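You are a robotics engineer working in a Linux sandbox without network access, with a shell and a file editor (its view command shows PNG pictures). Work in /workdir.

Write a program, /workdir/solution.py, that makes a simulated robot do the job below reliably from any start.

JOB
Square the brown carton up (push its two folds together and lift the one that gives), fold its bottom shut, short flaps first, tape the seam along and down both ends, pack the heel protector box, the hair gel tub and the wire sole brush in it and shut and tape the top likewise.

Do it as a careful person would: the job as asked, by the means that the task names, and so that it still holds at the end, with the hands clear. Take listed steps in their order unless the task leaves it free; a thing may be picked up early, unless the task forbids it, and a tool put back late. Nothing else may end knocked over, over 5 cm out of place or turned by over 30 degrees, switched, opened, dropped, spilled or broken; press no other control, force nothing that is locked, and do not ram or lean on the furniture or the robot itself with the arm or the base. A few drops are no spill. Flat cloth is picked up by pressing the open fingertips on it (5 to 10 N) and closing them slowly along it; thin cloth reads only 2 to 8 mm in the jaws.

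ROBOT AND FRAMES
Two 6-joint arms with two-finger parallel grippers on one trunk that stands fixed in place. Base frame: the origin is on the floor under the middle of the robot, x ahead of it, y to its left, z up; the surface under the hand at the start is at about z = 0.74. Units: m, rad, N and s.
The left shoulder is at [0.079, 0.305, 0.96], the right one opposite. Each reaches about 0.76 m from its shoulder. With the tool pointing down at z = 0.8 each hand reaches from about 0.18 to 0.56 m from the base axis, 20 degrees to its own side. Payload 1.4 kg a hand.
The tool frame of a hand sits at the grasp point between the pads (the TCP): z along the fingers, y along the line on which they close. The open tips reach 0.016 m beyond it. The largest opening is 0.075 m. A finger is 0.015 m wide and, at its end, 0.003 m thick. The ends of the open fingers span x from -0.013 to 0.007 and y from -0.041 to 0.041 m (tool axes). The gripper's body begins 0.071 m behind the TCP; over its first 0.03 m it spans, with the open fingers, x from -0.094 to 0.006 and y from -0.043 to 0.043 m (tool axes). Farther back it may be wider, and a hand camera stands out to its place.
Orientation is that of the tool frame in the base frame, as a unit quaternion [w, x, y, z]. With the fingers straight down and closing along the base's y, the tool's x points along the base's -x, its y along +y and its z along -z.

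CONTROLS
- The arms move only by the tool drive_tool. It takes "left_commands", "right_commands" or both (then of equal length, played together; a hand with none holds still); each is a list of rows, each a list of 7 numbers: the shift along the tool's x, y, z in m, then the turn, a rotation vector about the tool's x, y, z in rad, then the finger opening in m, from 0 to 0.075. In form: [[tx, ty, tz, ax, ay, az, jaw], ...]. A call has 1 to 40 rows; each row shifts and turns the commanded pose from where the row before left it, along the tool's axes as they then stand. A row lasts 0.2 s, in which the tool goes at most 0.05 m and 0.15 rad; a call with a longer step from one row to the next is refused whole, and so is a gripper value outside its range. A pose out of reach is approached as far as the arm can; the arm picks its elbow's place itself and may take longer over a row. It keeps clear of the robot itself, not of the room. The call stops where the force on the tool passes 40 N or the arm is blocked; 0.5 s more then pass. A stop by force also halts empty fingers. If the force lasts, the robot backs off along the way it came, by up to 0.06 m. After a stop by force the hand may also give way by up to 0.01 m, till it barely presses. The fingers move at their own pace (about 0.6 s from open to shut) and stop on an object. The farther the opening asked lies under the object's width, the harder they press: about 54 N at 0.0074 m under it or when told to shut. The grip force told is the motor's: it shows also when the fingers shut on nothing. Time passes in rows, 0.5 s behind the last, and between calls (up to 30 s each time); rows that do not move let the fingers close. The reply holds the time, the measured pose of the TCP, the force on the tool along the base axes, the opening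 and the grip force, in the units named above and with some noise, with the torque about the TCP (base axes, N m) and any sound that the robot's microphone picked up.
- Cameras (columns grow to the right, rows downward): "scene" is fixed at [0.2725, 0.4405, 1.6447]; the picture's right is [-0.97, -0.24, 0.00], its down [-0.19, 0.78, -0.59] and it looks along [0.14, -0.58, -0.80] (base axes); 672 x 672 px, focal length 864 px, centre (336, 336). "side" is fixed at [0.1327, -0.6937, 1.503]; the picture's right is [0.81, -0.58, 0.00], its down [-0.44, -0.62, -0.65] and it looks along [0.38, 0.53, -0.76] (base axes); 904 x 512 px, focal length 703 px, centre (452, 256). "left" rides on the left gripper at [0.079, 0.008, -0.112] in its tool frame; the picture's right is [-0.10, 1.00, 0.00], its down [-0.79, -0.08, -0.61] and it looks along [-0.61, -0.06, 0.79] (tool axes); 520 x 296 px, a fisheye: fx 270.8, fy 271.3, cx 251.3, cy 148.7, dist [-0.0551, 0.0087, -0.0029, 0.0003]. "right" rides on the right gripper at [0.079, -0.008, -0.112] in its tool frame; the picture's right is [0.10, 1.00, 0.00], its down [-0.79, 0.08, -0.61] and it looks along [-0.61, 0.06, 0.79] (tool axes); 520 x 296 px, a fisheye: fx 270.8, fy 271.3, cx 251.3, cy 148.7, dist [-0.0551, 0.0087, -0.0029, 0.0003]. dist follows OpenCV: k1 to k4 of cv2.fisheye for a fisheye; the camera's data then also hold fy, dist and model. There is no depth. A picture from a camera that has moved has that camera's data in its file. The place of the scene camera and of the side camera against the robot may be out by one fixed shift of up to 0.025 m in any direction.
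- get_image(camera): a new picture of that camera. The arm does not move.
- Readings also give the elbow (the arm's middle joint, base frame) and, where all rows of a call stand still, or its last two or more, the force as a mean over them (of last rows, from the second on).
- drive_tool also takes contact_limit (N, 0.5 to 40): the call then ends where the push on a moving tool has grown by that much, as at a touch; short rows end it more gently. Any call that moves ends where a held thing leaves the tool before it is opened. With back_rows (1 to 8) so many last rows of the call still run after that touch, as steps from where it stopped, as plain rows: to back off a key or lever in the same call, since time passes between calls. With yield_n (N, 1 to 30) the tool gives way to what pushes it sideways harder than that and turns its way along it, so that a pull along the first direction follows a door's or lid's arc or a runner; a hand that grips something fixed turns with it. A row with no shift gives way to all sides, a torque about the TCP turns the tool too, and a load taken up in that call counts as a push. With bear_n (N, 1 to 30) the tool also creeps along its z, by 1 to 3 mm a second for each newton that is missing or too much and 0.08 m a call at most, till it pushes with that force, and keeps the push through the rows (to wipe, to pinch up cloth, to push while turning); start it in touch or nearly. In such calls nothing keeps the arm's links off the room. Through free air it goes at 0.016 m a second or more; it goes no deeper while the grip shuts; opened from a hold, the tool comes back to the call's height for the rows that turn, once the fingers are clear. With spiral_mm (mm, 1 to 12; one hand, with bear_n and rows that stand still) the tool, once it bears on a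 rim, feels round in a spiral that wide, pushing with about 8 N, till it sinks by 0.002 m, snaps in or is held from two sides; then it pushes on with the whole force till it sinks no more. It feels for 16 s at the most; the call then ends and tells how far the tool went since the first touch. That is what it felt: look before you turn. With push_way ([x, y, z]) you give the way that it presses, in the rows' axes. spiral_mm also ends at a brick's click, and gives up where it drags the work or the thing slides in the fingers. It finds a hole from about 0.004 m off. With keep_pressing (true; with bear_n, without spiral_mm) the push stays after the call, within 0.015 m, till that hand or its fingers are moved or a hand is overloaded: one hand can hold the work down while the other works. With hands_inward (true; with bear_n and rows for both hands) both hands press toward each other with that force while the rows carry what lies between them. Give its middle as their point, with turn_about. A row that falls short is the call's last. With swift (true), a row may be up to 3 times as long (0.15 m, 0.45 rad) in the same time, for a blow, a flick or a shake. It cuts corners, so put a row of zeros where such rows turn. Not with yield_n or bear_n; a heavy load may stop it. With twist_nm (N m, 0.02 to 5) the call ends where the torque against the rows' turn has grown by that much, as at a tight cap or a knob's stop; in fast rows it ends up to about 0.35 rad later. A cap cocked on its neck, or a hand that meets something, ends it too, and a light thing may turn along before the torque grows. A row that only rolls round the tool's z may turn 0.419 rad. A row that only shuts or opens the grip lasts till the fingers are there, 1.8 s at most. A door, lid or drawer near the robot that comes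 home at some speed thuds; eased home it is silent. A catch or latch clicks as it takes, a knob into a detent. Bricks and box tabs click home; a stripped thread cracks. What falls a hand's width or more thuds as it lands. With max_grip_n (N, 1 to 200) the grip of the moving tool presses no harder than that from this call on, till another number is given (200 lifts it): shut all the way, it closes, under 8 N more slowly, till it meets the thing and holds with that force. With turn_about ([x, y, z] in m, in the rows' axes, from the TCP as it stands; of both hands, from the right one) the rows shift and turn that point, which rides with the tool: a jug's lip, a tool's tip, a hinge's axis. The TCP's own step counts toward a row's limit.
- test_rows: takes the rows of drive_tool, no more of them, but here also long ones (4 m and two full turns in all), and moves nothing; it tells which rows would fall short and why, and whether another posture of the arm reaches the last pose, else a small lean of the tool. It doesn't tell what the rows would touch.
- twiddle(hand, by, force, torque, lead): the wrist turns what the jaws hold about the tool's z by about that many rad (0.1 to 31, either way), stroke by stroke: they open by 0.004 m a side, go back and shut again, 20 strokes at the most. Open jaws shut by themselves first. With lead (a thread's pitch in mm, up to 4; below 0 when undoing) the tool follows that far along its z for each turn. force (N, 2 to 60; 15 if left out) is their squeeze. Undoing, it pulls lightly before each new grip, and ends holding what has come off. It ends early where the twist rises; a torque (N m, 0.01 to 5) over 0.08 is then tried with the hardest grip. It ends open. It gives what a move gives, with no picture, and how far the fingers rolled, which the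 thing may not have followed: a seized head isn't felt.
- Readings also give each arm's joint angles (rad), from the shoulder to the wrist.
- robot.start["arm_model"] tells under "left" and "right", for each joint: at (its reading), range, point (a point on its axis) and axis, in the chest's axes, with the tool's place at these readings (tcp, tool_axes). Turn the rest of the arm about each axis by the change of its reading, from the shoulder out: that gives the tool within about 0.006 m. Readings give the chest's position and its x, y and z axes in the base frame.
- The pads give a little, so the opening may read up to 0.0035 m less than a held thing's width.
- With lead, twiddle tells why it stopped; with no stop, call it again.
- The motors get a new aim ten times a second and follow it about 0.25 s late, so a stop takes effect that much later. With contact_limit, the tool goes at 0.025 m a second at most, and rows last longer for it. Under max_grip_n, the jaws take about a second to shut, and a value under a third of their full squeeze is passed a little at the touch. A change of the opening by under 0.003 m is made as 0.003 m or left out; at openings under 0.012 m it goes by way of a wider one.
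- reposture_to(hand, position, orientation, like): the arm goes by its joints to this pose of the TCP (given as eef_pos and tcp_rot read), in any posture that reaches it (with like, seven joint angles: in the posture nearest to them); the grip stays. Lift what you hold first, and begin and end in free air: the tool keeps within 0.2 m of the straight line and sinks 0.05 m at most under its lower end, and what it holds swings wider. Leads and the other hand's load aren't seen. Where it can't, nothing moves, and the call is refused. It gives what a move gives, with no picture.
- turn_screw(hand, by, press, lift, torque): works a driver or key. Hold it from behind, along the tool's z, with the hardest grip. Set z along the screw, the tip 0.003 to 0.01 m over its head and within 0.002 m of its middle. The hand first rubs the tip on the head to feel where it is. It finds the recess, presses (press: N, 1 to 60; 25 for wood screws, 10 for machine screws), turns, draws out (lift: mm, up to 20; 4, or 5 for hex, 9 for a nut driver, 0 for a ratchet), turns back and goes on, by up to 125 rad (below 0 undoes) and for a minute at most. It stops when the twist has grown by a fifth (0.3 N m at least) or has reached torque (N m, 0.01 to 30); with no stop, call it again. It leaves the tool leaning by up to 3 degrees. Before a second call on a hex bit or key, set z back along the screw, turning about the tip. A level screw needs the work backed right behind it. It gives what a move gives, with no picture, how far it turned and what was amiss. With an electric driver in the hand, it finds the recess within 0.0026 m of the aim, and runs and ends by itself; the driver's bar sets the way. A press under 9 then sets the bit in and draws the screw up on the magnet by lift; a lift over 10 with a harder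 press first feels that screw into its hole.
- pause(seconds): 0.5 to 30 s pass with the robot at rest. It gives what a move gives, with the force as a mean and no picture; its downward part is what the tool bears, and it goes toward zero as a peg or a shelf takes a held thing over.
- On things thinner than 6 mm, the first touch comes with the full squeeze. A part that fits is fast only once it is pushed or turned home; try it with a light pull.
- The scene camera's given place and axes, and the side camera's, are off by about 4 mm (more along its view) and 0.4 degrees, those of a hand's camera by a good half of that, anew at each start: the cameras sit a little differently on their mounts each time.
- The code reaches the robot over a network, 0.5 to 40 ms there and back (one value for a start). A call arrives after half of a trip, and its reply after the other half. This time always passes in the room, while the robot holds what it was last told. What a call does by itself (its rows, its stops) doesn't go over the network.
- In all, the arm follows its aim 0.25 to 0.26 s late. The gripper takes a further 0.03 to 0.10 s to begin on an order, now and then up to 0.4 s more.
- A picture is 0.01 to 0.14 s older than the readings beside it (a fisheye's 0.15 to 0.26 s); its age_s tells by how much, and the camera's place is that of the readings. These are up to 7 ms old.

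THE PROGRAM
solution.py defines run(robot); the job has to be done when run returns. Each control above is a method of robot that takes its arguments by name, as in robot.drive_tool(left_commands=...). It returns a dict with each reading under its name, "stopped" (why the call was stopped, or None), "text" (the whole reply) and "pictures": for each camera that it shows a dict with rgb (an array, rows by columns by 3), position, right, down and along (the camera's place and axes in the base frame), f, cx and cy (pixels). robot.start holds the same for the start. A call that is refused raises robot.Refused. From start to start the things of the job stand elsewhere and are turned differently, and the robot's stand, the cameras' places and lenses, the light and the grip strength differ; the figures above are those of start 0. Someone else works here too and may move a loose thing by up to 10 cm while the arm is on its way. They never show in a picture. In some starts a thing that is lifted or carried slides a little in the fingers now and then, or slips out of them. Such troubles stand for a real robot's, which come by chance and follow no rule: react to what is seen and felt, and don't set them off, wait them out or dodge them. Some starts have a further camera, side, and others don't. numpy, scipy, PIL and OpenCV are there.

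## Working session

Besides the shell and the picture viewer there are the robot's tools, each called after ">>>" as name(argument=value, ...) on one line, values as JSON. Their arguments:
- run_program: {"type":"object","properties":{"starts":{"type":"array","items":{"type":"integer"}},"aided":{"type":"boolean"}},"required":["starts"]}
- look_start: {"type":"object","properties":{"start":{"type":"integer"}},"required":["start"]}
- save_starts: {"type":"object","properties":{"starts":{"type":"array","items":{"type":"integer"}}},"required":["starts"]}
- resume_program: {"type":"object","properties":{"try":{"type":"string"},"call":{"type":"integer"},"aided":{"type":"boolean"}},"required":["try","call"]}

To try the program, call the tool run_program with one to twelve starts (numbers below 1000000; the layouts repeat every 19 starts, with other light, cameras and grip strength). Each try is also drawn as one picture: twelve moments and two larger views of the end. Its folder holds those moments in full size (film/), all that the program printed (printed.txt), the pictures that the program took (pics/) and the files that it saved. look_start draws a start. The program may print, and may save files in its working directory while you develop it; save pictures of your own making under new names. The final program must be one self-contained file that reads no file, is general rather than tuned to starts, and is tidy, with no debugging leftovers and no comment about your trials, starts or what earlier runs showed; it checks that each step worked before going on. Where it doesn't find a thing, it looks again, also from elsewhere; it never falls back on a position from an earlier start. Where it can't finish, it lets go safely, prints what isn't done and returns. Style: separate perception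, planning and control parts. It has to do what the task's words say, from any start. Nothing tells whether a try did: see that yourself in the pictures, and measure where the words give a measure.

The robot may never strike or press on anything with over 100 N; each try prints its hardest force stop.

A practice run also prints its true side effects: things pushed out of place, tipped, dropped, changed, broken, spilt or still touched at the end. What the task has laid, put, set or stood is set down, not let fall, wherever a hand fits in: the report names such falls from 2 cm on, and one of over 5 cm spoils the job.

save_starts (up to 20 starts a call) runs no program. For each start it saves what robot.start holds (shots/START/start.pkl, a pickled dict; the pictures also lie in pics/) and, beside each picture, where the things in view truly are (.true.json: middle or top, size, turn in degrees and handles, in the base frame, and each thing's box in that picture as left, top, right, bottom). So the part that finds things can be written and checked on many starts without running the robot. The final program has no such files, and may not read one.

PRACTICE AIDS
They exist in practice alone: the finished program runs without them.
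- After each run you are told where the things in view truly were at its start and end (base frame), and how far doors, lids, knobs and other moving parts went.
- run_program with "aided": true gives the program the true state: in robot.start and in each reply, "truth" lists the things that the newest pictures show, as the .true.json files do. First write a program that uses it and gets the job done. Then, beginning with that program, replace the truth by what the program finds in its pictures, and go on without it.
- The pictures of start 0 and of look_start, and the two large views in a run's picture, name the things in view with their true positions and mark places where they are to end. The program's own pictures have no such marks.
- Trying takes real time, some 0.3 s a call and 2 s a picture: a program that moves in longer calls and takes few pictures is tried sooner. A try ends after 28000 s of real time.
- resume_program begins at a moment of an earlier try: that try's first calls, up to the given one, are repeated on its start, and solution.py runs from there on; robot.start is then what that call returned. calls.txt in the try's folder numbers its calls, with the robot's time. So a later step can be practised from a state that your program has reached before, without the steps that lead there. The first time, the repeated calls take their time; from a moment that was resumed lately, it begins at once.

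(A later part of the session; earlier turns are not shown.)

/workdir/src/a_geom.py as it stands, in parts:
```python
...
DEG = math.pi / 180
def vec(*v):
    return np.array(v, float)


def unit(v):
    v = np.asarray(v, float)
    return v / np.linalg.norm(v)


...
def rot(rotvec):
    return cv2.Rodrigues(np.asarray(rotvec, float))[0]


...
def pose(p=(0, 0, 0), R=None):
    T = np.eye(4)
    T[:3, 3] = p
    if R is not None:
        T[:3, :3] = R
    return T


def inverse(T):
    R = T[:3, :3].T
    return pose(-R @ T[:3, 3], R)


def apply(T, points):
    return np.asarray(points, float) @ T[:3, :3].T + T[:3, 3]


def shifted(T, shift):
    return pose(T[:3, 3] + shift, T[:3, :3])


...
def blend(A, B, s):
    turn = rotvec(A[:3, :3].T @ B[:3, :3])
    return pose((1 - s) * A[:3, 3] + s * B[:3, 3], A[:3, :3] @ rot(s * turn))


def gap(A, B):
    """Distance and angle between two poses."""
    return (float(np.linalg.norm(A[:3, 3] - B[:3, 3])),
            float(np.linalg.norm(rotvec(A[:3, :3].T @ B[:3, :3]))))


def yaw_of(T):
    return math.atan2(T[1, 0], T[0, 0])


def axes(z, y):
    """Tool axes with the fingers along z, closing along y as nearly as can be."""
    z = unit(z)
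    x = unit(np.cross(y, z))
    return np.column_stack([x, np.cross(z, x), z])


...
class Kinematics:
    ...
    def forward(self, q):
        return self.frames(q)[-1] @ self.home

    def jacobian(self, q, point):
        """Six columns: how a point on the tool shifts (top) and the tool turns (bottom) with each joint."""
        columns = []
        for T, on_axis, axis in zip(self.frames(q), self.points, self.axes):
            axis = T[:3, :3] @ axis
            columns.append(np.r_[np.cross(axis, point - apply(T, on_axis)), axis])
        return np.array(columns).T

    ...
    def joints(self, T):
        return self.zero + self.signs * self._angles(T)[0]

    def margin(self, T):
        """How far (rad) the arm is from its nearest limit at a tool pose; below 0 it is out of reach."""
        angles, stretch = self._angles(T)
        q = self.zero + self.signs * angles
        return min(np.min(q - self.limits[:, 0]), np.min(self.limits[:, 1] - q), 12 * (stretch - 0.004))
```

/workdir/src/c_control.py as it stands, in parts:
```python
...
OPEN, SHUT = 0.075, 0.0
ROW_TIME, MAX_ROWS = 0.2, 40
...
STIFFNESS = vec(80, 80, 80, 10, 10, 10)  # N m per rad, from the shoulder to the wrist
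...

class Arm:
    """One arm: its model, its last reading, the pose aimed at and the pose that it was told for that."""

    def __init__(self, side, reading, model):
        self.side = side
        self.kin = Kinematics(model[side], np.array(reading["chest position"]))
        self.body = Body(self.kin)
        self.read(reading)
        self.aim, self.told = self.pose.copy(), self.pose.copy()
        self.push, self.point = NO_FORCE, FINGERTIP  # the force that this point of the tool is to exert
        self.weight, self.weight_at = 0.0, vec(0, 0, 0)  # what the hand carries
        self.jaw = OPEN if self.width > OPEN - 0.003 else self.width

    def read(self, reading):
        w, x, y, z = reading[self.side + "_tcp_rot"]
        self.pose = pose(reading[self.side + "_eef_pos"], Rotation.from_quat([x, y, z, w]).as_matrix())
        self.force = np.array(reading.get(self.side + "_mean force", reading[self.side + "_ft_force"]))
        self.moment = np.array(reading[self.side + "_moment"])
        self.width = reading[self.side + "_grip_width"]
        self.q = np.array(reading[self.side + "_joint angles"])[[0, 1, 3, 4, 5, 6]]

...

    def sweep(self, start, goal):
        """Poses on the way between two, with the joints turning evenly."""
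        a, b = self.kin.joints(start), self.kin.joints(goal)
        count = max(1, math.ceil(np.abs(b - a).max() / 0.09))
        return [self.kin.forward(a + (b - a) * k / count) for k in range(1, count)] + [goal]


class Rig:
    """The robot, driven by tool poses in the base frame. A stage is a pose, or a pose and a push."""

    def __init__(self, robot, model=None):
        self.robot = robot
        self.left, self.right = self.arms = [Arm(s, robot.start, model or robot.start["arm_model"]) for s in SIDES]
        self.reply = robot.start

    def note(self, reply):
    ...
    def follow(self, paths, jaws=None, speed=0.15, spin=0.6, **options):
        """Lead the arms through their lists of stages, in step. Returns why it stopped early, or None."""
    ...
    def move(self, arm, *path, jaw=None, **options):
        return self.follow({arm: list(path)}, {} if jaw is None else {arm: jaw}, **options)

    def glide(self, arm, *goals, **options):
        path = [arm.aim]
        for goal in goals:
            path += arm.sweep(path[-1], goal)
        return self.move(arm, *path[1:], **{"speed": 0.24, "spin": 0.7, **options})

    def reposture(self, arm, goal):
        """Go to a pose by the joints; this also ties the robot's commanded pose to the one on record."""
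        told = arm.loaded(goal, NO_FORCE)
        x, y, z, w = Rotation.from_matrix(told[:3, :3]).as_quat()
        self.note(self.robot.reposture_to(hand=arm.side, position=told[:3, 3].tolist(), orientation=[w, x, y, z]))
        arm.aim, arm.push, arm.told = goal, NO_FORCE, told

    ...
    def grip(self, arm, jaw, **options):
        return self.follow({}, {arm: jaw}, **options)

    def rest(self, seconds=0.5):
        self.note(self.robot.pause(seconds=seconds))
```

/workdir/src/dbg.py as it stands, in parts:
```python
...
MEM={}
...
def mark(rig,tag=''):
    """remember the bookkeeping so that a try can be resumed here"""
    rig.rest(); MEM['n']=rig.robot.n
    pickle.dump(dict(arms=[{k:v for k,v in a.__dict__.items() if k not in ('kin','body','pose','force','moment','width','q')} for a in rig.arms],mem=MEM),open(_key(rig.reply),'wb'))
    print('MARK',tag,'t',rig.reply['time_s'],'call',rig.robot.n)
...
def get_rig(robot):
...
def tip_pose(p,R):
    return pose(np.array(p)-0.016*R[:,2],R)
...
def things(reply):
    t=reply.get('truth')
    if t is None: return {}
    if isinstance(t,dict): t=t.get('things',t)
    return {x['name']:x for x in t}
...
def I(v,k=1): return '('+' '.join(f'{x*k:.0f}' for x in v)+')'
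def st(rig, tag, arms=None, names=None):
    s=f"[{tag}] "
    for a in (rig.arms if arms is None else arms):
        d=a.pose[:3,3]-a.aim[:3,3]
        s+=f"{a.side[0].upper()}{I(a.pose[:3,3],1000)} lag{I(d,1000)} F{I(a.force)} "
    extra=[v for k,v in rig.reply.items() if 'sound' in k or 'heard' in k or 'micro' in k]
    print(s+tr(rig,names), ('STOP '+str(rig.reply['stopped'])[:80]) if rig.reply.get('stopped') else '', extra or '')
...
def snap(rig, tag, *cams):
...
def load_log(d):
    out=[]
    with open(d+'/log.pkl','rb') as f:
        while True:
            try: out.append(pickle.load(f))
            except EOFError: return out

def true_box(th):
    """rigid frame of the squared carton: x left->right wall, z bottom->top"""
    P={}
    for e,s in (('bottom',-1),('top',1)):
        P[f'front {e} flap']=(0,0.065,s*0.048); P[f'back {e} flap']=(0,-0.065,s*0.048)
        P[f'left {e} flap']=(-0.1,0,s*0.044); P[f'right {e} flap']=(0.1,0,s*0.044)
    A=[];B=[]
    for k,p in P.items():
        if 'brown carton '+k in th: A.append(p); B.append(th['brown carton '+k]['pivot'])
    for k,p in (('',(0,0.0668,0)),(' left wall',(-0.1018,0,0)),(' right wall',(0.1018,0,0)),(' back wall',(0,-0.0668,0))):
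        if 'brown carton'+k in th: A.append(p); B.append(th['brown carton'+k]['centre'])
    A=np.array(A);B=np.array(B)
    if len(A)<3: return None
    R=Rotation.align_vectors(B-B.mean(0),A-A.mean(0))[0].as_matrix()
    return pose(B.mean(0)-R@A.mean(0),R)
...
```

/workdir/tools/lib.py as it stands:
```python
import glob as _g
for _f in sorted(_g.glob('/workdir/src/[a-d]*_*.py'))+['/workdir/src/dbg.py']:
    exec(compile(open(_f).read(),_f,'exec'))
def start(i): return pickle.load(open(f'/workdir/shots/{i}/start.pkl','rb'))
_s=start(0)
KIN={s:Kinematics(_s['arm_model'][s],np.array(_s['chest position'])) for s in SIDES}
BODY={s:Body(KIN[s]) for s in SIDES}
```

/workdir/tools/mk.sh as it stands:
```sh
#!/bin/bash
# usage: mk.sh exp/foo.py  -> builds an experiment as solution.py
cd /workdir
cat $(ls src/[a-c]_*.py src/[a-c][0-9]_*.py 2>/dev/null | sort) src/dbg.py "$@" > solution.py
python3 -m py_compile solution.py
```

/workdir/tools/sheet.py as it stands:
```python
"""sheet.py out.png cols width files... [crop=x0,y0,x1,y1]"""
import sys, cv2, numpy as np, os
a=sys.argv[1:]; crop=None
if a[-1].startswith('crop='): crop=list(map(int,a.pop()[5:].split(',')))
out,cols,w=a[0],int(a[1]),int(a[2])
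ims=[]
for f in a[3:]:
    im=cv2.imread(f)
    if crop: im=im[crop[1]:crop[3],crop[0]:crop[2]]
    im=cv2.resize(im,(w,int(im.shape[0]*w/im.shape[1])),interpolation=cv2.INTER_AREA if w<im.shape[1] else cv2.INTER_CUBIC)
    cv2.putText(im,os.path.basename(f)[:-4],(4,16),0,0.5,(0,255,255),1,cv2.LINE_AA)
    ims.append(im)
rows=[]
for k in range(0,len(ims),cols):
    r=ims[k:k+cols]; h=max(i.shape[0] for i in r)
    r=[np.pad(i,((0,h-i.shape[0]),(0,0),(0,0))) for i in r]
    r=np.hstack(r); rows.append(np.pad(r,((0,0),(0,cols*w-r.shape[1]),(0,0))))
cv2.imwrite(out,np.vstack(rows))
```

```bash
cd /workdir && cat > src/b1_things.py <<'EOF'


class Block:
    """A box that the arms keep clear of."""

    def __init__(self, frame, size):
        self.frame, self.half = frame, np.asarray(size, float) / 2


class Carton:
    """The carton: origin in its middle, x along the long walls, z from the bottom to the top.

    Sides 0 to 3 face +x, +y, -x and -y. The ends are -1 (bottom) and 1 (top). The skew is how far the short walls
    are from square, and a flap's angle counts inward from the plane of its wall.
    """

    LENGTH, WIDTH, CARD, FLAP = 0.2, 0.13, 0.0036, 0.066
    HINGE = (0.044, 0.048)  # from the middle to the flaps of a short and of a long wall

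    def __init__(self, frame, skew=0.0, flaps=None):
        self.frame, self.skew = frame, skew
        self.flaps = {end: np.zeros(4) if flaps is None else np.array(flaps[end], float) for end in (-1, 1)}

    def moved(self, frame):
        return Carton(frame, self.skew, self.flaps)

    def span(self, side):
        return self.LENGTH if side % 2 else self.WIDTH

    def wall(self, side, end=1):
        """A wall's frame: origin in the middle of its inner face, y outward, z toward that end."""
        sin, cos = math.sin(self.skew), math.cos(self.skew)
        sign = 1 if side < 2 else -1
        middle, out = (vec(sin, cos, 0) * self.WIDTH / 2, Y) if side % 2 else (X * self.LENGTH / 2, vec(cos, -sin, 0))
        return self.frame @ pose(sign * middle, axes(Z * end, sign * out))

    def flap(self, side, end, angle=None):
        """A flap's frame: origin in the middle of its hinge, y outward, z toward its free edge."""
        angle = self.flaps[end][side] if angle is None else angle
        return self.wall(side, end) @ pose(Z * self.HINGE[side % 2], rot(X * angle))

    def panels(self):
        """The walls (side, 0) and the flaps (side, end) as blocks."""
        out = {}
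        for side in range(4):
            out[side, 0] = Block(self.wall(side) @ pose(Y * self.CARD / 2),
                                 (self.span(side), self.CARD, 2 * self.HINGE[side % 2]))
            for end in (-1, 1):
                out[side, end] = Block(self.flap(side, end) @ pose((0, self.CARD / 2, self.FLAP / 2)),
                                       (self.span(side) - 0.005, self.CARD, self.FLAP))
        return out
EOF
cat > src/b8_space.py <<'EOF'


# =============================================================================
# Planning: the room that the arms need
# =============================================================================

class Body:
    """The links and the hand of one arm as balls: rows of x, y, z and radius."""

    UPRIGHT = vec(0, 0, math.pi / 2, 0, math.pi / 2, 0)
    # Link, and the ball's place ahead of and above the shoulder in the upright posture.
    LINKS = [(0, 0, 0, 0.05), (1, 0, 0.09, 0.04), (1, 0, 0.18, 0.04), (1, 0, 0.264, 0.052), (2, 0.05, 0.315, 0.048),
             (2, 0.11, 0.324, 0.036), (2, 0.155, 0.324, 0.036), (2, 0.2, 0.324, 0.036), (2, 0.245, 0.324, 0.046),
             (3, 0.315, 0.372, 0.038), (4, 0.319, 0.324, 0.038)]
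    PALM = ([(-0.044, 0, -0.128, 0.033), (0.08, 0, -0.114, 0.018), (0.045, 0, -0.12, 0.008), (0.015, 0, -0.125, 0.008)]
            + [(x, y, -0.084, 0.019) for x in (-0.077, -0.044, -0.011) for y in (-0.026, 0, 0.026)])
    FINGER = np.array([(-0.003, 0.002, 0.011, 0.005), (-0.004, 0.003, 0.0, 0.007), (-0.008, 0.005, -0.015, 0.009),
                       (-0.009, 0.007, -0.033, 0.011), (-0.026, 0.007, -0.036, 0.011), (-0.012, 0.009, -0.056, 0.013),
                       (-0.04, 0.009, -0.056, 0.013), (-0.068, 0.009, -0.06, 0.013)])
    TIPS = 4  # so many of the last balls are the ends of the two fingers

    def __init__(self, kin):
        self.kin = kin
        back = [inverse(T) for T in kin.frames(self.UPRIGHT)]
        shoulder = apply(inverse(back[0]), kin.points[1])
        self.owner = [link[0] for link in self.LINKS]
        self.centres = np.array([(*apply(back[i], shoulder + vec(x, 0, z)), 1) for i, x, z, _ in self.LINKS])
        self.radii = [link[3] for link in self.LINKS]

    def hand(self, jaw):
        fingers = np.stack([(self.FINGER + vec(0, jaw / 2, 0, 0)) * vec(1, s, 1, 1) for s in (1, -1)], 1)
        return np.vstack([self.PALM, fingers[::-1].reshape(-1, 4)])

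    def balls(self, q, held):
        """The arm's balls in a posture, followed by those that ride on the tool."""
        frames = np.array(self.kin.frames(q))
        links = np.einsum("nij,nj->ni", frames[self.owner], self.centres)
        links[:, 3] = self.radii
        return np.vstack([links, placed(frames[-1] @ self.kin.home, held)])


def placed(T, balls):
    balls = np.asarray(balls, float).reshape(-1, 4)
    return np.column_stack([apply(T, balls[:, :3]), balls[:, 3]])


def apart(a, b):
    """The least distance between two sets of balls."""
    return float((np.linalg.norm(a[:, None, :3] - b[None, :, :3], axis=-1) - a[:, None, 3] - b[None, :, 3]).min())


class Obstacles:
    """A set of blocks, and perhaps the other arm's balls."""

    ARM_GAP = 0.015

    def __init__(self, blocks, balls=None):
        blocks = list(blocks)
        self.turns = np.array([b.frame[:3, :3] for b in blocks])
        self.centres = np.array([b.frame[:3, 3] for b in blocks])[:, None]
        self.halves = np.array([b.half for b in blocks])[:, None]
        self.balls = balls

    def distances(self, balls):
        """Rows for the blocks, columns for the balls."""
        d = np.abs((balls[None, :, :3] - self.centres) @ self.turns) - self.halves
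        return np.linalg.norm(np.maximum(d, 0), axis=-1) + np.minimum(d.max(-1), 0) - balls[:, 3]

    def room(self, balls):
        room = float(self.distances(balls).min())
        return room if self.balls is None else min(room, apart(balls, self.balls) - self.ARM_GAP)


def find_route(body, held, obstacles, start, goal, wanted=0.03):
    """Postures that lead from one posture to another with room to spare, or None."""
    kin = body.kin
    low, high = np.minimum(kin.limits[:, 0] + 0.1, np.minimum(start, goal)), np.maximum(kin.limits[:, 1] - 0.1, np.maximum(start, goal))
    low[2] = min(0.5, start[2], goal[2])
    weights = vec(0.45, 0.45, 0.35, 0.2, 0.17, 0.08)
    ends = [(q, obstacles.room(body.balls(q, held)) - 0.002) for q in (start, goal)]
    rng = np.random.default_rng(0)

    def length(a, b):
        return np.linalg.norm((a - b) * weights, axis=-1)

    def fits(q):
        need = min(wanted, *(room + 0.15 * length(q, end) for end, room in ends))
        balls = body.balls(q, held)
        return obstacles.room(balls) >= need and np.linalg.norm(balls[len(body.LINKS) - 1, :2] - kin.base[:2]) > 0.1

    def clear(a, b):
        count = math.ceil(length(a, b) / 0.012)
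        return all(fits(a + (b - a) * k / count) for k in rng.permutation(count) + 1)

    def chain(tree, i):
        return [] if i is None else chain(tree, tree[1][i]) + [tree[0][i]]

    if clear(start, goal):
        return [start, goal]
    trees = [([start], [None]), ([goal], [None])]
    for attempt in range(1500):
        (nodes, parents), (others, _) = trees[attempt % 2], trees[1 - attempt % 2]
        spread = 0.25 + attempt / 1000
        target = np.clip(start + rng.uniform(-0.1, 1.1) * (goal - start) + rng.normal(0, spread, 6), low, high)
        near = int(length(np.array(nodes), target).argmin())
        q = nodes[near] + (target - nodes[near]) * min(1.0, rng.uniform(0.04, 0.2) / max(length(nodes[near], target), 1e-9))
        if not clear(nodes[near], q):
            continue
        nodes.append(q)
        parents.append(near)
        meet = int(length(np.array(others), q).argmin())
        if clear(q, others[meet]):
            i, j = (len(nodes) - 1, meet) if attempt % 2 == 0 else (meet, len(nodes) - 1)
            route = chain(trees[0], i) + chain(trees[1], j)[::-1]
            break
    else:
        return None
    for _ in range(40):
        i, j = sorted(rng.integers(0, len(route) - 1, 2))
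        a, b = (route[k] + rng.uniform() * (route[k + 1] - route[k]) for k in (i, j))
        if i < j and clear(a, b):
            route = route[:i + 1] + [a, b] + route[j + 1:]
    short = [0]
    while short[-1] < len(route) - 1:
        short.append(next(k for k in range(len(route) - 1, short[-1], -1)
                          if k == short[-1] + 1 or clear(route[short[-1]], route[k])))
    return [route[k] for k in short]
EOF
python3 - <<'EOF'
s=open('/workdir/src/c_control.py').read()
a=s.index('    def sweep(self'); b=s.index('class Rig:')
s=s[:a]+'''    def held(self, jaw=None):
        """The balls that ride on the tool: its cargo, then the hand."""
        return np.vstack([self.cargo, self.body.hand(max(self.jaw, self.width) if jaw is None else jaw)])

    def balls(self, T=None, jaw=None):
        return self.body.balls(self.kin.joints(self.aim if T is None else T), self.held(jaw))


'''+s[b:]
s=s.replace('''# what the hand carries
''','''# what the hand carries
        self.cargo = np.zeros((0, 4))
''')
a=s.index('    def glide(self'); b=s.index('    def reposture(')
s=s[:a]+'''    def other(self, arm):
        return self.right if arm is self.left else self.left

    def travel(self, arm, goal, blocks, jaw=None, speed=0.24):
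        """Take an arm through free air to a pose, round the blocks and the other arm."""
        held = arm.held(None if jaw is None else max(jaw, arm.width))
        route = find_route(arm.body, held, Obstacles(blocks, self.other(arm).balls()),
                           arm.kin.joints(arm.aim), arm.kin.joints(goal))
        if route is None:
            raise Trouble("the %s arm has no free way" % arm.side)
        path = []
        for a, b in zip(route, route[1:]):
            count = max(1, math.ceil(np.abs(b - a).max() / 0.02))
            path += [arm.kin.forward(a + (b - a) * k / count) for k in range(1, count + 1)]
        rows = [arm.aim]
        for T, ahead in zip(path, path[1:]):
            far, turn = gap(rows[-1], ahead)
            if max(far / speed, turn / 0.7) > 0.9 * ROW_TIME:
                rows.append(T)
        return self.move(arm, *rows[1:], goal, jaw=jaw, speed=speed, spin=0.7)

'''+s[b:]
s=s.replace('class Arm:','class Trouble(Exception):\n    """A step that did not work."""\n\n\nclass Arm:')
open('/workdir/src/c_control.py','w').write(s)
s=open('/workdir/src/dbg.py').read()
a=s.index('def true_box(')
s=s[:a]+'''def true_carton(th):
    NAMES={0:'right',1:'front',2:'left',3:'back'}
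    g=lambda n: th.get('brown carton'+n)
    w=g(' left wall') or g(' right wall')
    ang=w['now'] if w else 180-g(' back wall')['now'] if g(' back wall') else 90
    c=Carton(np.eye(4),(ang-90)*DEG); A=[];B=[]
    for s,n in NAMES.items():
        t=g('' if n=='front' else f' {n} wall')
        if t: A.append(apply(c.wall(s),[0,0.0018,0])); B.append(t['centre'])
        for e,en in ((-1,'bottom'),(1,'top')):
            t=g(f' {n} {en} flap')
            if t: A.append(c.flap(s,e)[:3,3]); B.append(t['pivot']); c.flaps[e][s]=t['now']*DEG
    A=np.array(A);B=np.array(B)
    if len(A)<3: return None
    R=Rotation.align_vectors(B-B.mean(0),A-A.mean(0))[0].as_matrix()
    c.frame=pose(B.mean(0)-R@A.mean(0),R)
    return c
def box_str(th):
    c=true_carton(th)
    return '?' if c is None else f"box{I(c.frame[:3,3],1000)} yaw{yaw_of(c.frame)/DEG:.0f} up{I(c.frame[:3,2],100)}"
def true_blocks(th, carton=True, skip=()):
    out=[Block(pose([0.75,0,0.69]),(1.0,2.4,0.1))]
    for n,t in th.items():
        if 'size' in t and 'centre' in t and not n.startswith('brown') and n not in skip:
            out.append(Block(pose(t['centre'],rot(Z*t['yaw']*DEG)),t['size']))
    if carton and true_carton(th): out+=list(true_carton(th).panels().values())
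    return out
def see(rig,cams=('scene','side')):
    """merge what the fixed cameras truly show into MEM['th']"""
    th={k:v for k,v in MEM.get('th',{}).items() if not k.startswith('brown')}
    for c in cams:
        try: th.update(things(rig.robot.get_image(camera=c)))
        except rig.robot.Refused: pass
    MEM['th']=th; rig.reply=dict(rig.reply,truth=list(th.values()))
    return th
'''
open('/workdir/src/dbg.py','w').write(s)
EOF
cat > exp/t3.py <<'EOF'
def run(robot):
    rig=get_rig(robot); L,R=rig.arms
    MEM['th']=things(pickle.load(open('/workdir/runs/011_start15/s003_e_scene.pkl','rb'))|{'truth':None}) ; th=see(rig); c=true_carton(th); print(box_str(th),c.skew/DEG, list(th))
    for a in (L,R): rig.reposture(a,shifted(a.pose,Z*0.05))
    B=true_blocks(th)
    # left fingertip holds the lower wall's flap down; right fingertip shears the sleeve by its upper corners
    u=c.frame[:3,0]
    p=apply(c.wall(3),[0,0.0036,0]); Rr=hand(0,10*DEG)
    rig.travel(R,tip_pose(p+Z*0.03,Rr),B,jaw=SHUT)
    rig.move(R,tip_pose(p,Rr),(tip_pose(p,Rr),-Z*7),speed=0.05); st(rig,'on',[R]); mark(rig)
    def at(a): return tip_pose(p+0.13*(u*(math.cos(a*DEG)-math.cos(86.4*DEG))+Z*(math.sin(a*DEG)-1)),Rr)
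    now=86.4
    for a in (75,60,100,115):
        rig.move(R,*[(at(x),-Z*5) for x in np.linspace(now,a,5)],speed=0.04); st(rig,f'to{a}',[R])
        rig.move(R,shifted(at(a),Z*0.03),speed=0.03); rig.rest(1); st(rig,'  free',[R])
        cc=true_carton(things(rig.reply)); now=90+cc.skew/DEG
        p=apply(cc.wall(3),[0,0.0036,0])-(at(now)[:3,3]-at(86.4)[:3,3])
        rig.move(R,shifted(at(now),Z*0.02),at(now),speed=0.08)
EOF
tools/mk.sh exp/t3.py
```

```text
(no output)
```

>>> resume_program(try="011_start15", call=76, aided=true)

```text
start 15: the program ran to its end; ended at 131 s after 23 calls; force stops 0; side effects: none; picture: runs/018_start15/film.png
truly, at the start (base frame, m): brown carton middle [0.442, -0.12, 0.742], turned -86.0 degrees; heel protector box middle [0.568, 0.175, 0.764], turned 72.0 degrees; brown carton inside top [0.4, -0.123, 0.808], turned -86.0 degrees; hair gel tub middle [0.475, 0.141, 0.766], turned 69.0 degrees; wire sole brush middle [0.416, 0.207, 0.761], turned 66.0 degrees; brown carton left bottom flap middle [0.362, -0.09, 0.748], turned to 0.0 degrees (shut 90.0, open 0.0); brown carton front bottom flap middle [0.361, -0.125, 0.742], turned to 0.0 degrees (shut 90.0, open 0.0); brown carton left wall middle [0.44, -0.085, 0.748], turned to 2.0 degrees (shut 90.0, open 0.0); goods board middle [0.492, 0.177, 0.744], turned 69.0 degrees; brown carton back bottom flap middle [0.369, -0.255, 0.75], turned to 0.0 degrees (shut 90.0, open 0.0); brown carton right bottom flap middle [0.375, -0.29, 0.744], turned to -0.0 degrees (shut 90.0, open 0.0); brown carton back wall middle [0.45, -0.25, 0.75], turned to 178.0 degrees (shut 90.0, open 0.0); brown carton left top flap middle [0.517, -0.08, 0.748],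 turned to 0.0 degrees (shut 90.0, open 0.0); brown carton front top flap middle [0.523, -0.115, 0.742], turned to 0.0 degrees (shut 90.0, open 0.0); brown carton right wall middle [0.452, -0.285, 0.744], turned to 2.0 degrees (shut 90.0, open 0.0); brown carton back top flap middle [0.531, -0.245, 0.75], turned to 0.0 degrees (shut 90.0, open 0.0)
truly, at the end (base frame, m): brown carton middle [0.406, -0.088, 0.742], turned -86.0 degrees; heel protector box middle [0.568, 0.175, 0.764], turned 72.0 degrees; hair gel tub middle [0.479, 0.206, 0.774], turned 96.0 degrees; wire sole brush middle [0.416, 0.207, 0.761], turned 66.0 degrees; brown carton back wall middle [0.406, -0.096, 0.875], turned to 93.6 degrees (shut 90.0, open 0.0); brown carton back bottom flap middle [0.325, -0.102, 0.875], turned to 0.0 degrees (shut 90.0, open 0.0); brown carton back top flap middle [0.487, -0.09, 0.875], turned to 0.0 degrees (shut 90.0, open 0.0); brown carton right wall middle [0.413, -0.194, 0.808], turned to 86.4 degrees (shut 90.0, open 0.0); brown carton left wall middle [0.399, 0.01, 0.809], turned to 86.4 degrees (shut 90.0, open 0.0); brown carton right bottom flap middle [0.336, -0.199, 0.808], turned to 0.1 degrees (shut 90.0, open 0.0); brown carton right top flap middle [0.491, -0.188, 0.808], turned to 0.0 degrees (shut 90.0, open 0.0); brown carton left bottom flap middle [0.321, 0.004, 0.809], turned to 0.0 degrees (shut 90.0, open 0.0); brown carton left top flap middle [0.476, 0.015, 0.809], turned to 0.0 degrees (shut 90.0, open 0.0); brown carton front bottom flap middle [0.324, -0.094, 0.742], turned to 0.3 degrees (shut 90.0, open 0.0); brown carton front top flap middle [0.487, -0.082, 0.742], turned to 0.1 degrees (shut 90.0, open 0.0); goods board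 middle [0.492, 0.177, 0.744], turned 69.0 degrees
truly, parts that move: brown carton left bottom flap turns from 90 (shut) to 0 (open) degrees: 0 at the start, 0 to 0 on the way, 0 at the end; brown carton front bottom flap turns from 90 (shut) to 0 (open) degrees: 0 at the start, 0 to 0.3 on the way, 0.3 at the end; brown carton left wall turns from 90 (shut) to 0 (open) degrees: 2 at the start, 2 to 116.2 on the way, 86.4 at the end; brown carton back bottom flap turns from 90 (shut) to 0 (open) degrees: 0 at the start, 0 to 0 on the way, 0 at the end; brown carton right bottom flap turns from 90 (shut) to 0 (open) degrees: -0 at the start, -0 to 0.1 on the way, 0.1 at the end; brown carton back wall turns from 90 (shut) to 0 (open) degrees: 178 at the start, 63.8 to 178 on the way, 93.6 at the end; brown carton left top flap turns from 90 (shut) to 0 (open) degrees: 0 at the start, 0 to 0 on the way, 0 at the end; brown carton front top flap turns from 90 (shut) to 0 (open) degrees: 0 at the start, 0 to 0.2 on the way, 0.1 at the end
resume at [95.7     0.3899  0.2022  0.8685  0.4542 -0.2614  0.9372] nearest 0.12853524808393996
box(413 -112 809) yaw-85 up(100 8 0) -3.5999999999999948 ['brown carton', 'heel protector box', 'hair gel tub', 'wire sole brush', 'brown carton right wall', 'brown carton right top flap', 'brown carton back wall', 'goods board', 'brown carton back top flap', 'brown carton right bottom flap', 'brown carton back bottom flap', 'brown carton left wall', 'brown carton left top flap', 'brown carton left bottom flap', 'brown carton front top flap', 'brown carton front bottom flap']
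[on] R(408 -116 893) lag(-2 -0 0) F(1 -0 8) box(413 -112 809) yaw-85 up(100 8 -0)|W 86 86|b 0 0 0 0|t 0 0 0 0  
MARK  t 101.7 call 7
[to75] R(410 -144 888) lag(-3 -3 -0) F(1 -2 4) box(414 -127 806) yaw-86 up(100 8 -0)|W 73 73|b 0 0 0 0|t 0 0 0 0  
[  free] R(412 -143 915) lag(-1 -1 -3) F(0 -0 -1) box(414 -127 806) yaw-86 up(100 8 -0)|W 73 73|b 0 0 0 0|t 0 0 0 0  
[to60] R(414 -178 871) lag(-1 -6 -5) F(2 -1 3) C[0.413 -0.108 0.742] y-86 t0|W 55 55|b 0 0 0 0|t 0 0 0 0  
[  free] R(415 -173 903) lag(0 -1 -2) F(2 1 0) box(414 -139 800) yaw-86 up(100 7 -0)|W 61 61|b 0 0 0 0|t 0 0 0 0  
[to100] R(403 -92 894) lag(-5 -7 3) F(-6 -3 4) box(406 -91 809) yaw-86 up(100 7 -0)|W 88 88|b 0 0 0 0|t 0 0 0 0  
[  free] R(408 -86 921) lag(1 -0 0) F(1 0 0) box(407 -93 809) yaw-86 up(100 7 -0)|W 86 86|b 0 0 0 0|t 0 0 0 0  
[to115] R(400 -31 881) lag(1 3 1) F(-3 -2 4) box(404 -60 802) yaw-86 up(100 7 -0)|W 116 116|b 0 0 0 0|t 0 0 0 0  
[  free] R(399 -34 907) lag(-0 -0 -4) F(0 -0 -1) box(406 -92 809) yaw-86 up(100 7 0)|W 86 86|b 0 0 0 0|t 0 0 0 0
```

```bash
cd /workdir
cat > exp/t2.py <<'EOF'
def run(robot):
    rig=get_rig(robot); L,R=rig.arms
    th=see(rig); c=true_carton(th); lying=c.frame
    def grasp(C,beta,out=0,psi=45*DEG):
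        F=c.moved(C).flap(3,-1,-beta*DEG)
        z=rot(Y*psi)@-Z
        T=[F@pose(vec(0,0.0018,0.044)-z*out,axes(z,Y*s)) for s in (1,-1)]
        return max(T,key=L.kin.margin)
    psi=max((45*DEG,-45*DEG),key=lambda p:L.kin.margin(grasp(lying,12,0,p))); grasp.__defaults__=(0,psi)
    for a in (L,R): rig.reposture(a,shifted(a.pose,Z*0.05))
    B=true_blocks(th)
    rig.travel(R,pose([0.36,-0.42,0.97],hand(0,20*DEG)),B)
    g=grasp(lying,12); print(L.kin.margin(g),L.kin.margin(grasp(lying,12,0.06)))
    rig.travel(L,grasp(lying,12,0.06),B,jaw=0.05); rig.move(L,g,speed=0.08); rig.grip(L,SHUT); st(rig,'pinch',[L]); print(L.width)
    snap(rig,'pinch','scene','left'); mark(rig)
    up=pose([0.42,-0.13,0.854],rot(Z*11*DEG)@rot(Y*90*DEG)@lying[:3,:3])
    for s in (0.2,0.4,0.6,0.8,1.0):
        T=grasp(shifted(blend(lying,up,s),Z*0.03*min(1,s*3)),12-s*32)
        rig.move(L,T); st(rig,f's{s}',[L])
    rig.rest(); print(L.force)
    snap(rig,'hang','scene')
    rig.move(L,grasp(up,-20),speed=0.05); st(rig,'down',[L])
    rig.grip(L,0.05); rig.move(L,grasp(up,-20,0.06)); st(rig,'free',[L])
    mark(rig); snap(rig,'up','scene')
EOF
tools/mk.sh exp/t2.py
```

```text
(no output)
```

>>> resume_program(try="011_start15", call=76, aided=true)

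```text
start 15: the program ran to its end; ended at 120 s after 23 calls; force stops 0; side effects: carton back bottom is still touched; picture: runs/019_start15/film.png
truly, at the start (base frame, m): brown carton middle [0.442, -0.12, 0.742], turned -86.0 degrees; heel protector box middle [0.568, 0.175, 0.764], turned 72.0 degrees; brown carton inside top [0.4, -0.123, 0.808], turned -86.0 degrees; hair gel tub middle [0.475, 0.141, 0.766], turned 69.0 degrees; wire sole brush middle [0.416, 0.207, 0.761], turned 66.0 degrees; brown carton left bottom flap middle [0.362, -0.09, 0.748], turned to 0.0 degrees (shut 90.0, open 0.0); brown carton front bottom flap middle [0.361, -0.125, 0.742], turned to 0.0 degrees (shut 90.0, open 0.0); brown carton left wall middle [0.44, -0.085, 0.748], turned to 2.0 degrees (shut 90.0, open 0.0); goods board middle [0.492, 0.177, 0.744], turned 69.0 degrees; brown carton back bottom flap middle [0.369, -0.255, 0.75], turned to 0.0 degrees (shut 90.0, open 0.0); brown carton right bottom flap middle [0.375, -0.29, 0.744], turned to -0.0 degrees (shut 90.0, open 0.0); brown carton back wall middle [0.45, -0.25, 0.75], turned to 178.0 degrees (shut 90.0, open 0.0); brown carton left top flap middle [0.517, -0.08, 0.748], turned to 0.0 degrees (shut 90.0, open 0.0); brown carton front top flap middle [0.523, -0.115, 0.742], turned to 0.0 degrees (shut 90.0, open 0.0); brown carton right wall middle [0.452, -0.285, 0.744], turned to 2.0 degrees (shut 90.0, open 0.0); brown carton back top flap middle [0.531, -0.245, 0.75], turned to 0.0 degrees (shut 90.0, open 0.0)
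truly, at the end (base frame, m): brown carton middle [0.378, -0.117, 0.85], turned -73.0 degrees; heel protector box middle [0.568, 0.175, 0.764], turned 72.0 degrees; brown carton inside top [0.429, -0.101, 0.908], turned -73.0 degrees; hair gel tub middle [0.479, 0.206, 0.774], turned 96.0 degrees; wire sole brush middle [0.416, 0.207, 0.761], turned 66.0 degrees; brown carton back bottom flap middle [0.486, -0.123, 0.962], turned to 1.5 degrees (shut 90.0, open 0.0); brown carton left bottom flap middle [0.393, -0.025, 0.942], turned to 0.0 degrees (shut 90.0, open 0.0); brown carton front bottom flap middle [0.357, -0.123, 0.928], turned to 0.3 degrees (shut 90.0, open 0.0); brown carton back wall middle [0.507, -0.116, 0.883], turned to 107.2 degrees (shut 90.0, open 0.0); brown carton right bottom flap middle [0.453, -0.22, 0.941], turned to 0.1 degrees (shut 90.0, open 0.0); brown carton left wall middle [0.412, -0.019, 0.867], turned to 72.8 degrees (shut 90.0, open 0.0); brown carton right wall middle [0.472, -0.214, 0.867], turned to 72.8 degrees (shut 90.0, open 0.0); brown carton back top flap middle [0.527, -0.11, 0.805], turned to 0.0 degrees (shut 90.0, open 0.0); brown carton left top flap middle [0.432, -0.013, 0.792], turned to -0.3 degrees (shut 90.0, open 0.0); brown carton front top flap middle [0.399, -0.11, 0.772], turned to 1.8 degrees (shut 90.0, open 0.0); brown carton right top flap middle [0.492, -0.208, 0.792], turned to 0.0 degrees (shut 90.0, open 0.0)
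truly, parts that move: brown carton left bottom flap turns from 90 (shut) to 0 (open) degrees: 0 at the start, 0 to 0 on the way, 0 at the end; brown carton front bottom flap turns from 90 (shut) to 0 (open) degrees: 0 at the start, 0 to 0.3 on the way, 0.3 at the end; brown carton left wall turns from 90 (shut) to 0 (open) degrees: 2 at the start, 2 to 86.4 on the way, 72.8 at the end; brown carton back bottom flap turns from 90 (shut) to 0 (open) degrees: 0 at the start, -13.4 to 5.3 on the way, 1.5 at the end; brown carton right bottom flap turns from 90 (shut) to 0 (open) degrees: -0 at the start, -0 to 0.1 on the way, 0.1 at the end; brown carton back wall turns from 90 (shut) to 0 (open) degrees: 178 at the start, 93.6 to 178 on the way, 107.2 at the end; brown carton left top flap turns from 90 (shut) to 0 (open) degrees: 0 at the start, -0.3 to 0 on the way, -0.3 at the end; brown carton front top flap turns from 90 (shut) to 0 (open) degrees: 0 at the start, 0 to 7.6 on the way, 1.8 at the end
resume at [95.7     0.3899  0.2022  0.8685  0.4542 -0.2614  0.9372] nearest 0.12853524808393996
0.3038622713893866 0.21082018399734936
[pinch] L(324 -126 904) lag(2 -3 20) F(-1 2 3) box(414 -113 817) yaw-85 up(100 9 -1)|W 79 79|b 0 0 0 -13|t 0 0 0 0  
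0.0027
MARK  t 110.0 call 11
[s0.2] L(353 -127 938) lag(3 -0 7) F(2 -1 -3) box(420 -111 833) yaw-82 up(97 13 -23)|W 79 79|b 0 0 0 -13|t 0 0 ? 0  
[s0.4] L(386 -128 968) lag(5 1 4) F(-0 2 -0) box(429 -111 851) yaw-79 up(88 15 -45)|W 79 79|b 0 0 0 -11|t 0 0 ? 0  
[s0.6] L(419 -129 986) lag(6 2 10) F(-2 5 -0) box(436 -114 864) yaw-77 up(75 16 -65)|W 78 78|b 0 0 0 -8|t 0 0 ? 0  
[s0.8] L(450 -131 990) lag(5 0 11) F(-6 7 -2) box(440 -117 869) yaw-74 up(56 16 -81)|W 76 76|b 0 0 0 -6|t 0 0 ? 0  
[s1.0] L(476 -132 984) lag(4 -1 10) F(-8 9 -3) box(436 -123 871) yaw-73 up(30 13 -95)|W 74 74|b 0 0 0 -2|t 0 0 ? 0  
[-2.84  3.2  -1.09]
[down] L(483 -139 971) lag(11 -8 28) F(5 -4 5) box(440 -125 863) yaw-73 up(22 7 -97)|W 66 66|b 0 0 0 5|t -0 0 8 0  
[free] L(452 -97 984) lag(1 -1 -2) F(-1 1 -2) box(442 -116 867) yaw-73 up(25 8 -96)|W 73 73|b 0 0 0 2|t -0 0 2 0  
MARK  t 120.0 call 22
```

```bash
cd /workdir && python3 tools/sheet.py tmp/a.png 4 480 runs/019_start15/s00*.png; cat > tmp/t.py <<'EOF'
exec(open('/workdir/tools/lib.py').read())
for e in load_log('runs/019_start15')[1:]:
    r=e['left']; k=KIN['left']; dq=k.joints(r['told'])-r['q']
    J=k.jacobian(r['q'],r['pose'][:3,3]); w=np.linalg.lstsq(J.T,dq*STIFFNESS,rcond=None)[0]
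    b=e['truth'].get('brown carton back bottom flap',{})
    print(round(e['t'],1),'tau',np.round(dq*STIFFNESS,2),'wrench',np.round(w,2),I(r['pose'][:3,3],1000),b.get('pivot'),b.get('centre'),e['truth']['brown carton']['centre'] if 'brown carton' in e['truth'] else '',e['truth'].get('brown carton',{}).get('tilt'))
EOF
python3 tmp/t.py
```

```text
106.5 tau [ 0.01  0.57 -0.56 -0.04  0.04 -0.02] wrench [ 0.6  -3.06 -3.02 -0.3  -0.66  0.42] (277 -84 893) [0.365, -0.12, 0.875] [0.332, -0.122, 0.875] [0.413, -0.108, 0.742] 0
107.8 tau [-0.04  0.53 -0.24  0.02  0.01 -0.04] wrench [ 0.74 -1.93 -2.11 -0.17 -0.44  0.23] (322 -124 887) [0.365, -0.12, 0.875] [0.332, -0.122, 0.875] [0.413, -0.108, 0.742] 0
108.8 tau [-0.04  1.57  0.16  0.42 -0.03  0.53] wrench [ 0.95 -3.08 -4.51 -0.38  0.02  0.44] (324 -126 904) [0.367, -0.124, 0.884] [0.334, -0.126, 0.892] [0.413, -0.107, 0.75] 5
110.9 tau [ 0.22  0.13  0.36  0.12 -0.05  0.43] wrench [-1.2   0.71 -0.23 -0.17  0.4   0.08] (353 -127 938) [0.39, -0.123, 0.908] [0.36, -0.126, 0.923] [0.404, -0.104, 0.768] 14
111.8 tau [ 0.45 -0.26 -0.24  0.21 -0.06  0.44] wrench [-1.09 -1.29  1.69  0.26  0.79  0.44] (386 -128 968) [0.418, -0.123, 0.932] [0.392, -0.127, 0.952] [0.398, -0.107, 0.792] 27
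112.8 tau [ 0.48  0.92 -0.23  0.22 -0.11  0.37] wrench [ 1.55 -4.92  0.4   0.65  0.82  0.62] (419 -129 986) [0.445, -0.124, 0.945] [0.423, -0.128, 0.971] [0.392, -0.112, 0.814] 41
113.7 tau [ 0.05  1.17 -0.53  0.28 -0.16  0.28] wrench [ 5.49 -7.22  2.38  1.5   1.7   0.39] (450 -131 990) [0.469, -0.126, 0.945] [0.453, -0.13, 0.974] [0.385, -0.116, 0.831] 55
114.6 tau [ 0.05  1.31 -0.6   0.26 -0.09  0.08] wrench [ 10.15 -10.48   4.95   2.75   2.67  -0.08] (476 -132 984) [0.485, -0.129, 0.936] [0.477, -0.133, 0.968] [0.372, -0.123, 0.851] 71
116.9 tau [-0.03  1.67  1.6   0.43 -0.16  0.12] wrench [-2.64  2.98 -4.71 -0.9  -0.59 -0.07] (483 -139 971) [0.494, -0.136, 0.924] [0.484, -0.139, 0.955] [0.375, -0.117, 0.849] 77
118.0 tau [-0.03  1.03 -0.24  0.24 -0.16  0.08] wrench [ 5.87 -5.75  1.74  1.41  1.55 -0.11] (477 -133 954) [0.504, -0.13, 0.924] [0.496, -0.132, 0.957] [0.383, -0.115, 0.851] 78
119.0 tau [-0.02 -0.3  -0.43  0.12 -0.04 -0.01] wrench [ 1.58 -1.31  2.21  0.59  0.6  -0.09] (452 -97 984) [0.495, -0.12, 0.93] [0.486, -0.123, 0.962] [0.378, -0.117, 0.85] 75
```

View /workdir/tmp/a.png

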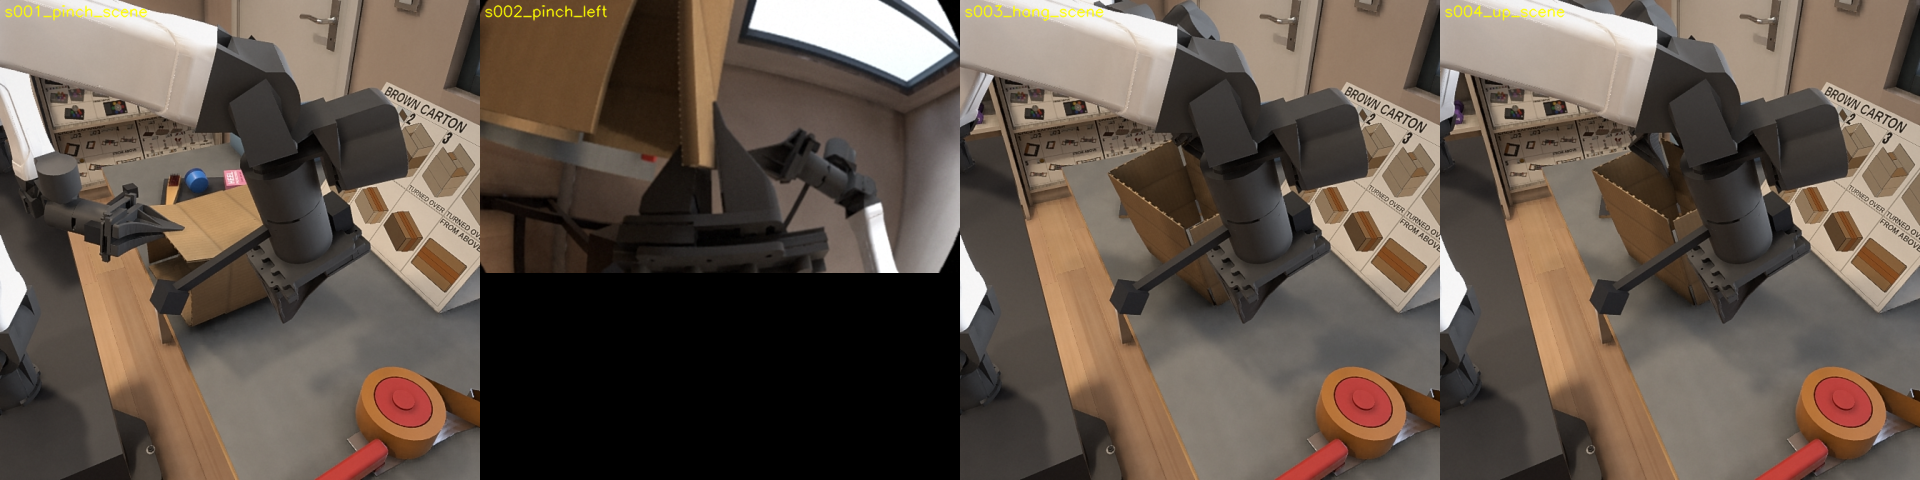

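```bash
cd /workdir && tail -3 runs/019_start15/calls.txt && cat > exp/f1.py <<'EOF'
def run(robot):
    rig=get_rig(robot); L,R=rig.arms
    rig.move(L,shifted(L.aim,vec(0.03,0,0.0)),shifted(L.aim,vec(0.03,0.03,0.06)),speed=0.05); rig.rest(1)
    th=see(rig); c=true_carton(th); st(rig,'stand',[L]); B=true_blocks(th)
    def at(side,a,arm,F=0,out=0.0,rho=0.052):
        Fl=c.flap(side,-1,a*DEG); n=c.wall(side)[:3,1]
        z=unit(-Z*math.cos(20*DEG)-n*math.sin(20*DEG)+X*0.3)
        Rm=axes(z,Y)
        off=-X*0.02
        return (tip_pose(apply(Fl,[0,0.0036+0.003+out,rho])+off,Rm),-Fl[:3,1]*F)
    sides={L:2,R:0}
    for a in (R,L): rig.travel(a,at(sides[a],0,a,out=0.03)[0],B,jaw=SHUT)
    mark(rig)
    now=0
    for goal in (90,125):
        rig.follow({a:[at(sides[a],now,a)] for a in (L,R)},speed=0.08)
        for g in np.arange(now+30,goal+29,30).clip(0,goal):
            rig.follow({a:[at(sides[a],x,a,3) for x in (g-20,g-10,g)] for a in (L,R)},speed=0.06); st(rig,f'f{g}')
        snap(rig,f'f{goal}','side')
        rig.follow({a:[at(sides[a],x,a) for x in np.arange(goal,-1,-15)] for a in (L,R)},speed=0.1); st(rig,'free',[])
        now=int(things(rig.reply).get('brown carton left bottom flap',{'now':30})['now'])-5
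    mark(rig)
    snap(rig,'end','side')
EOF
tools/mk.sh exp/f1.py
```

```text
97 119.0 s drive_tool
98 120.0 s pause
99 120.0 s get_image
```

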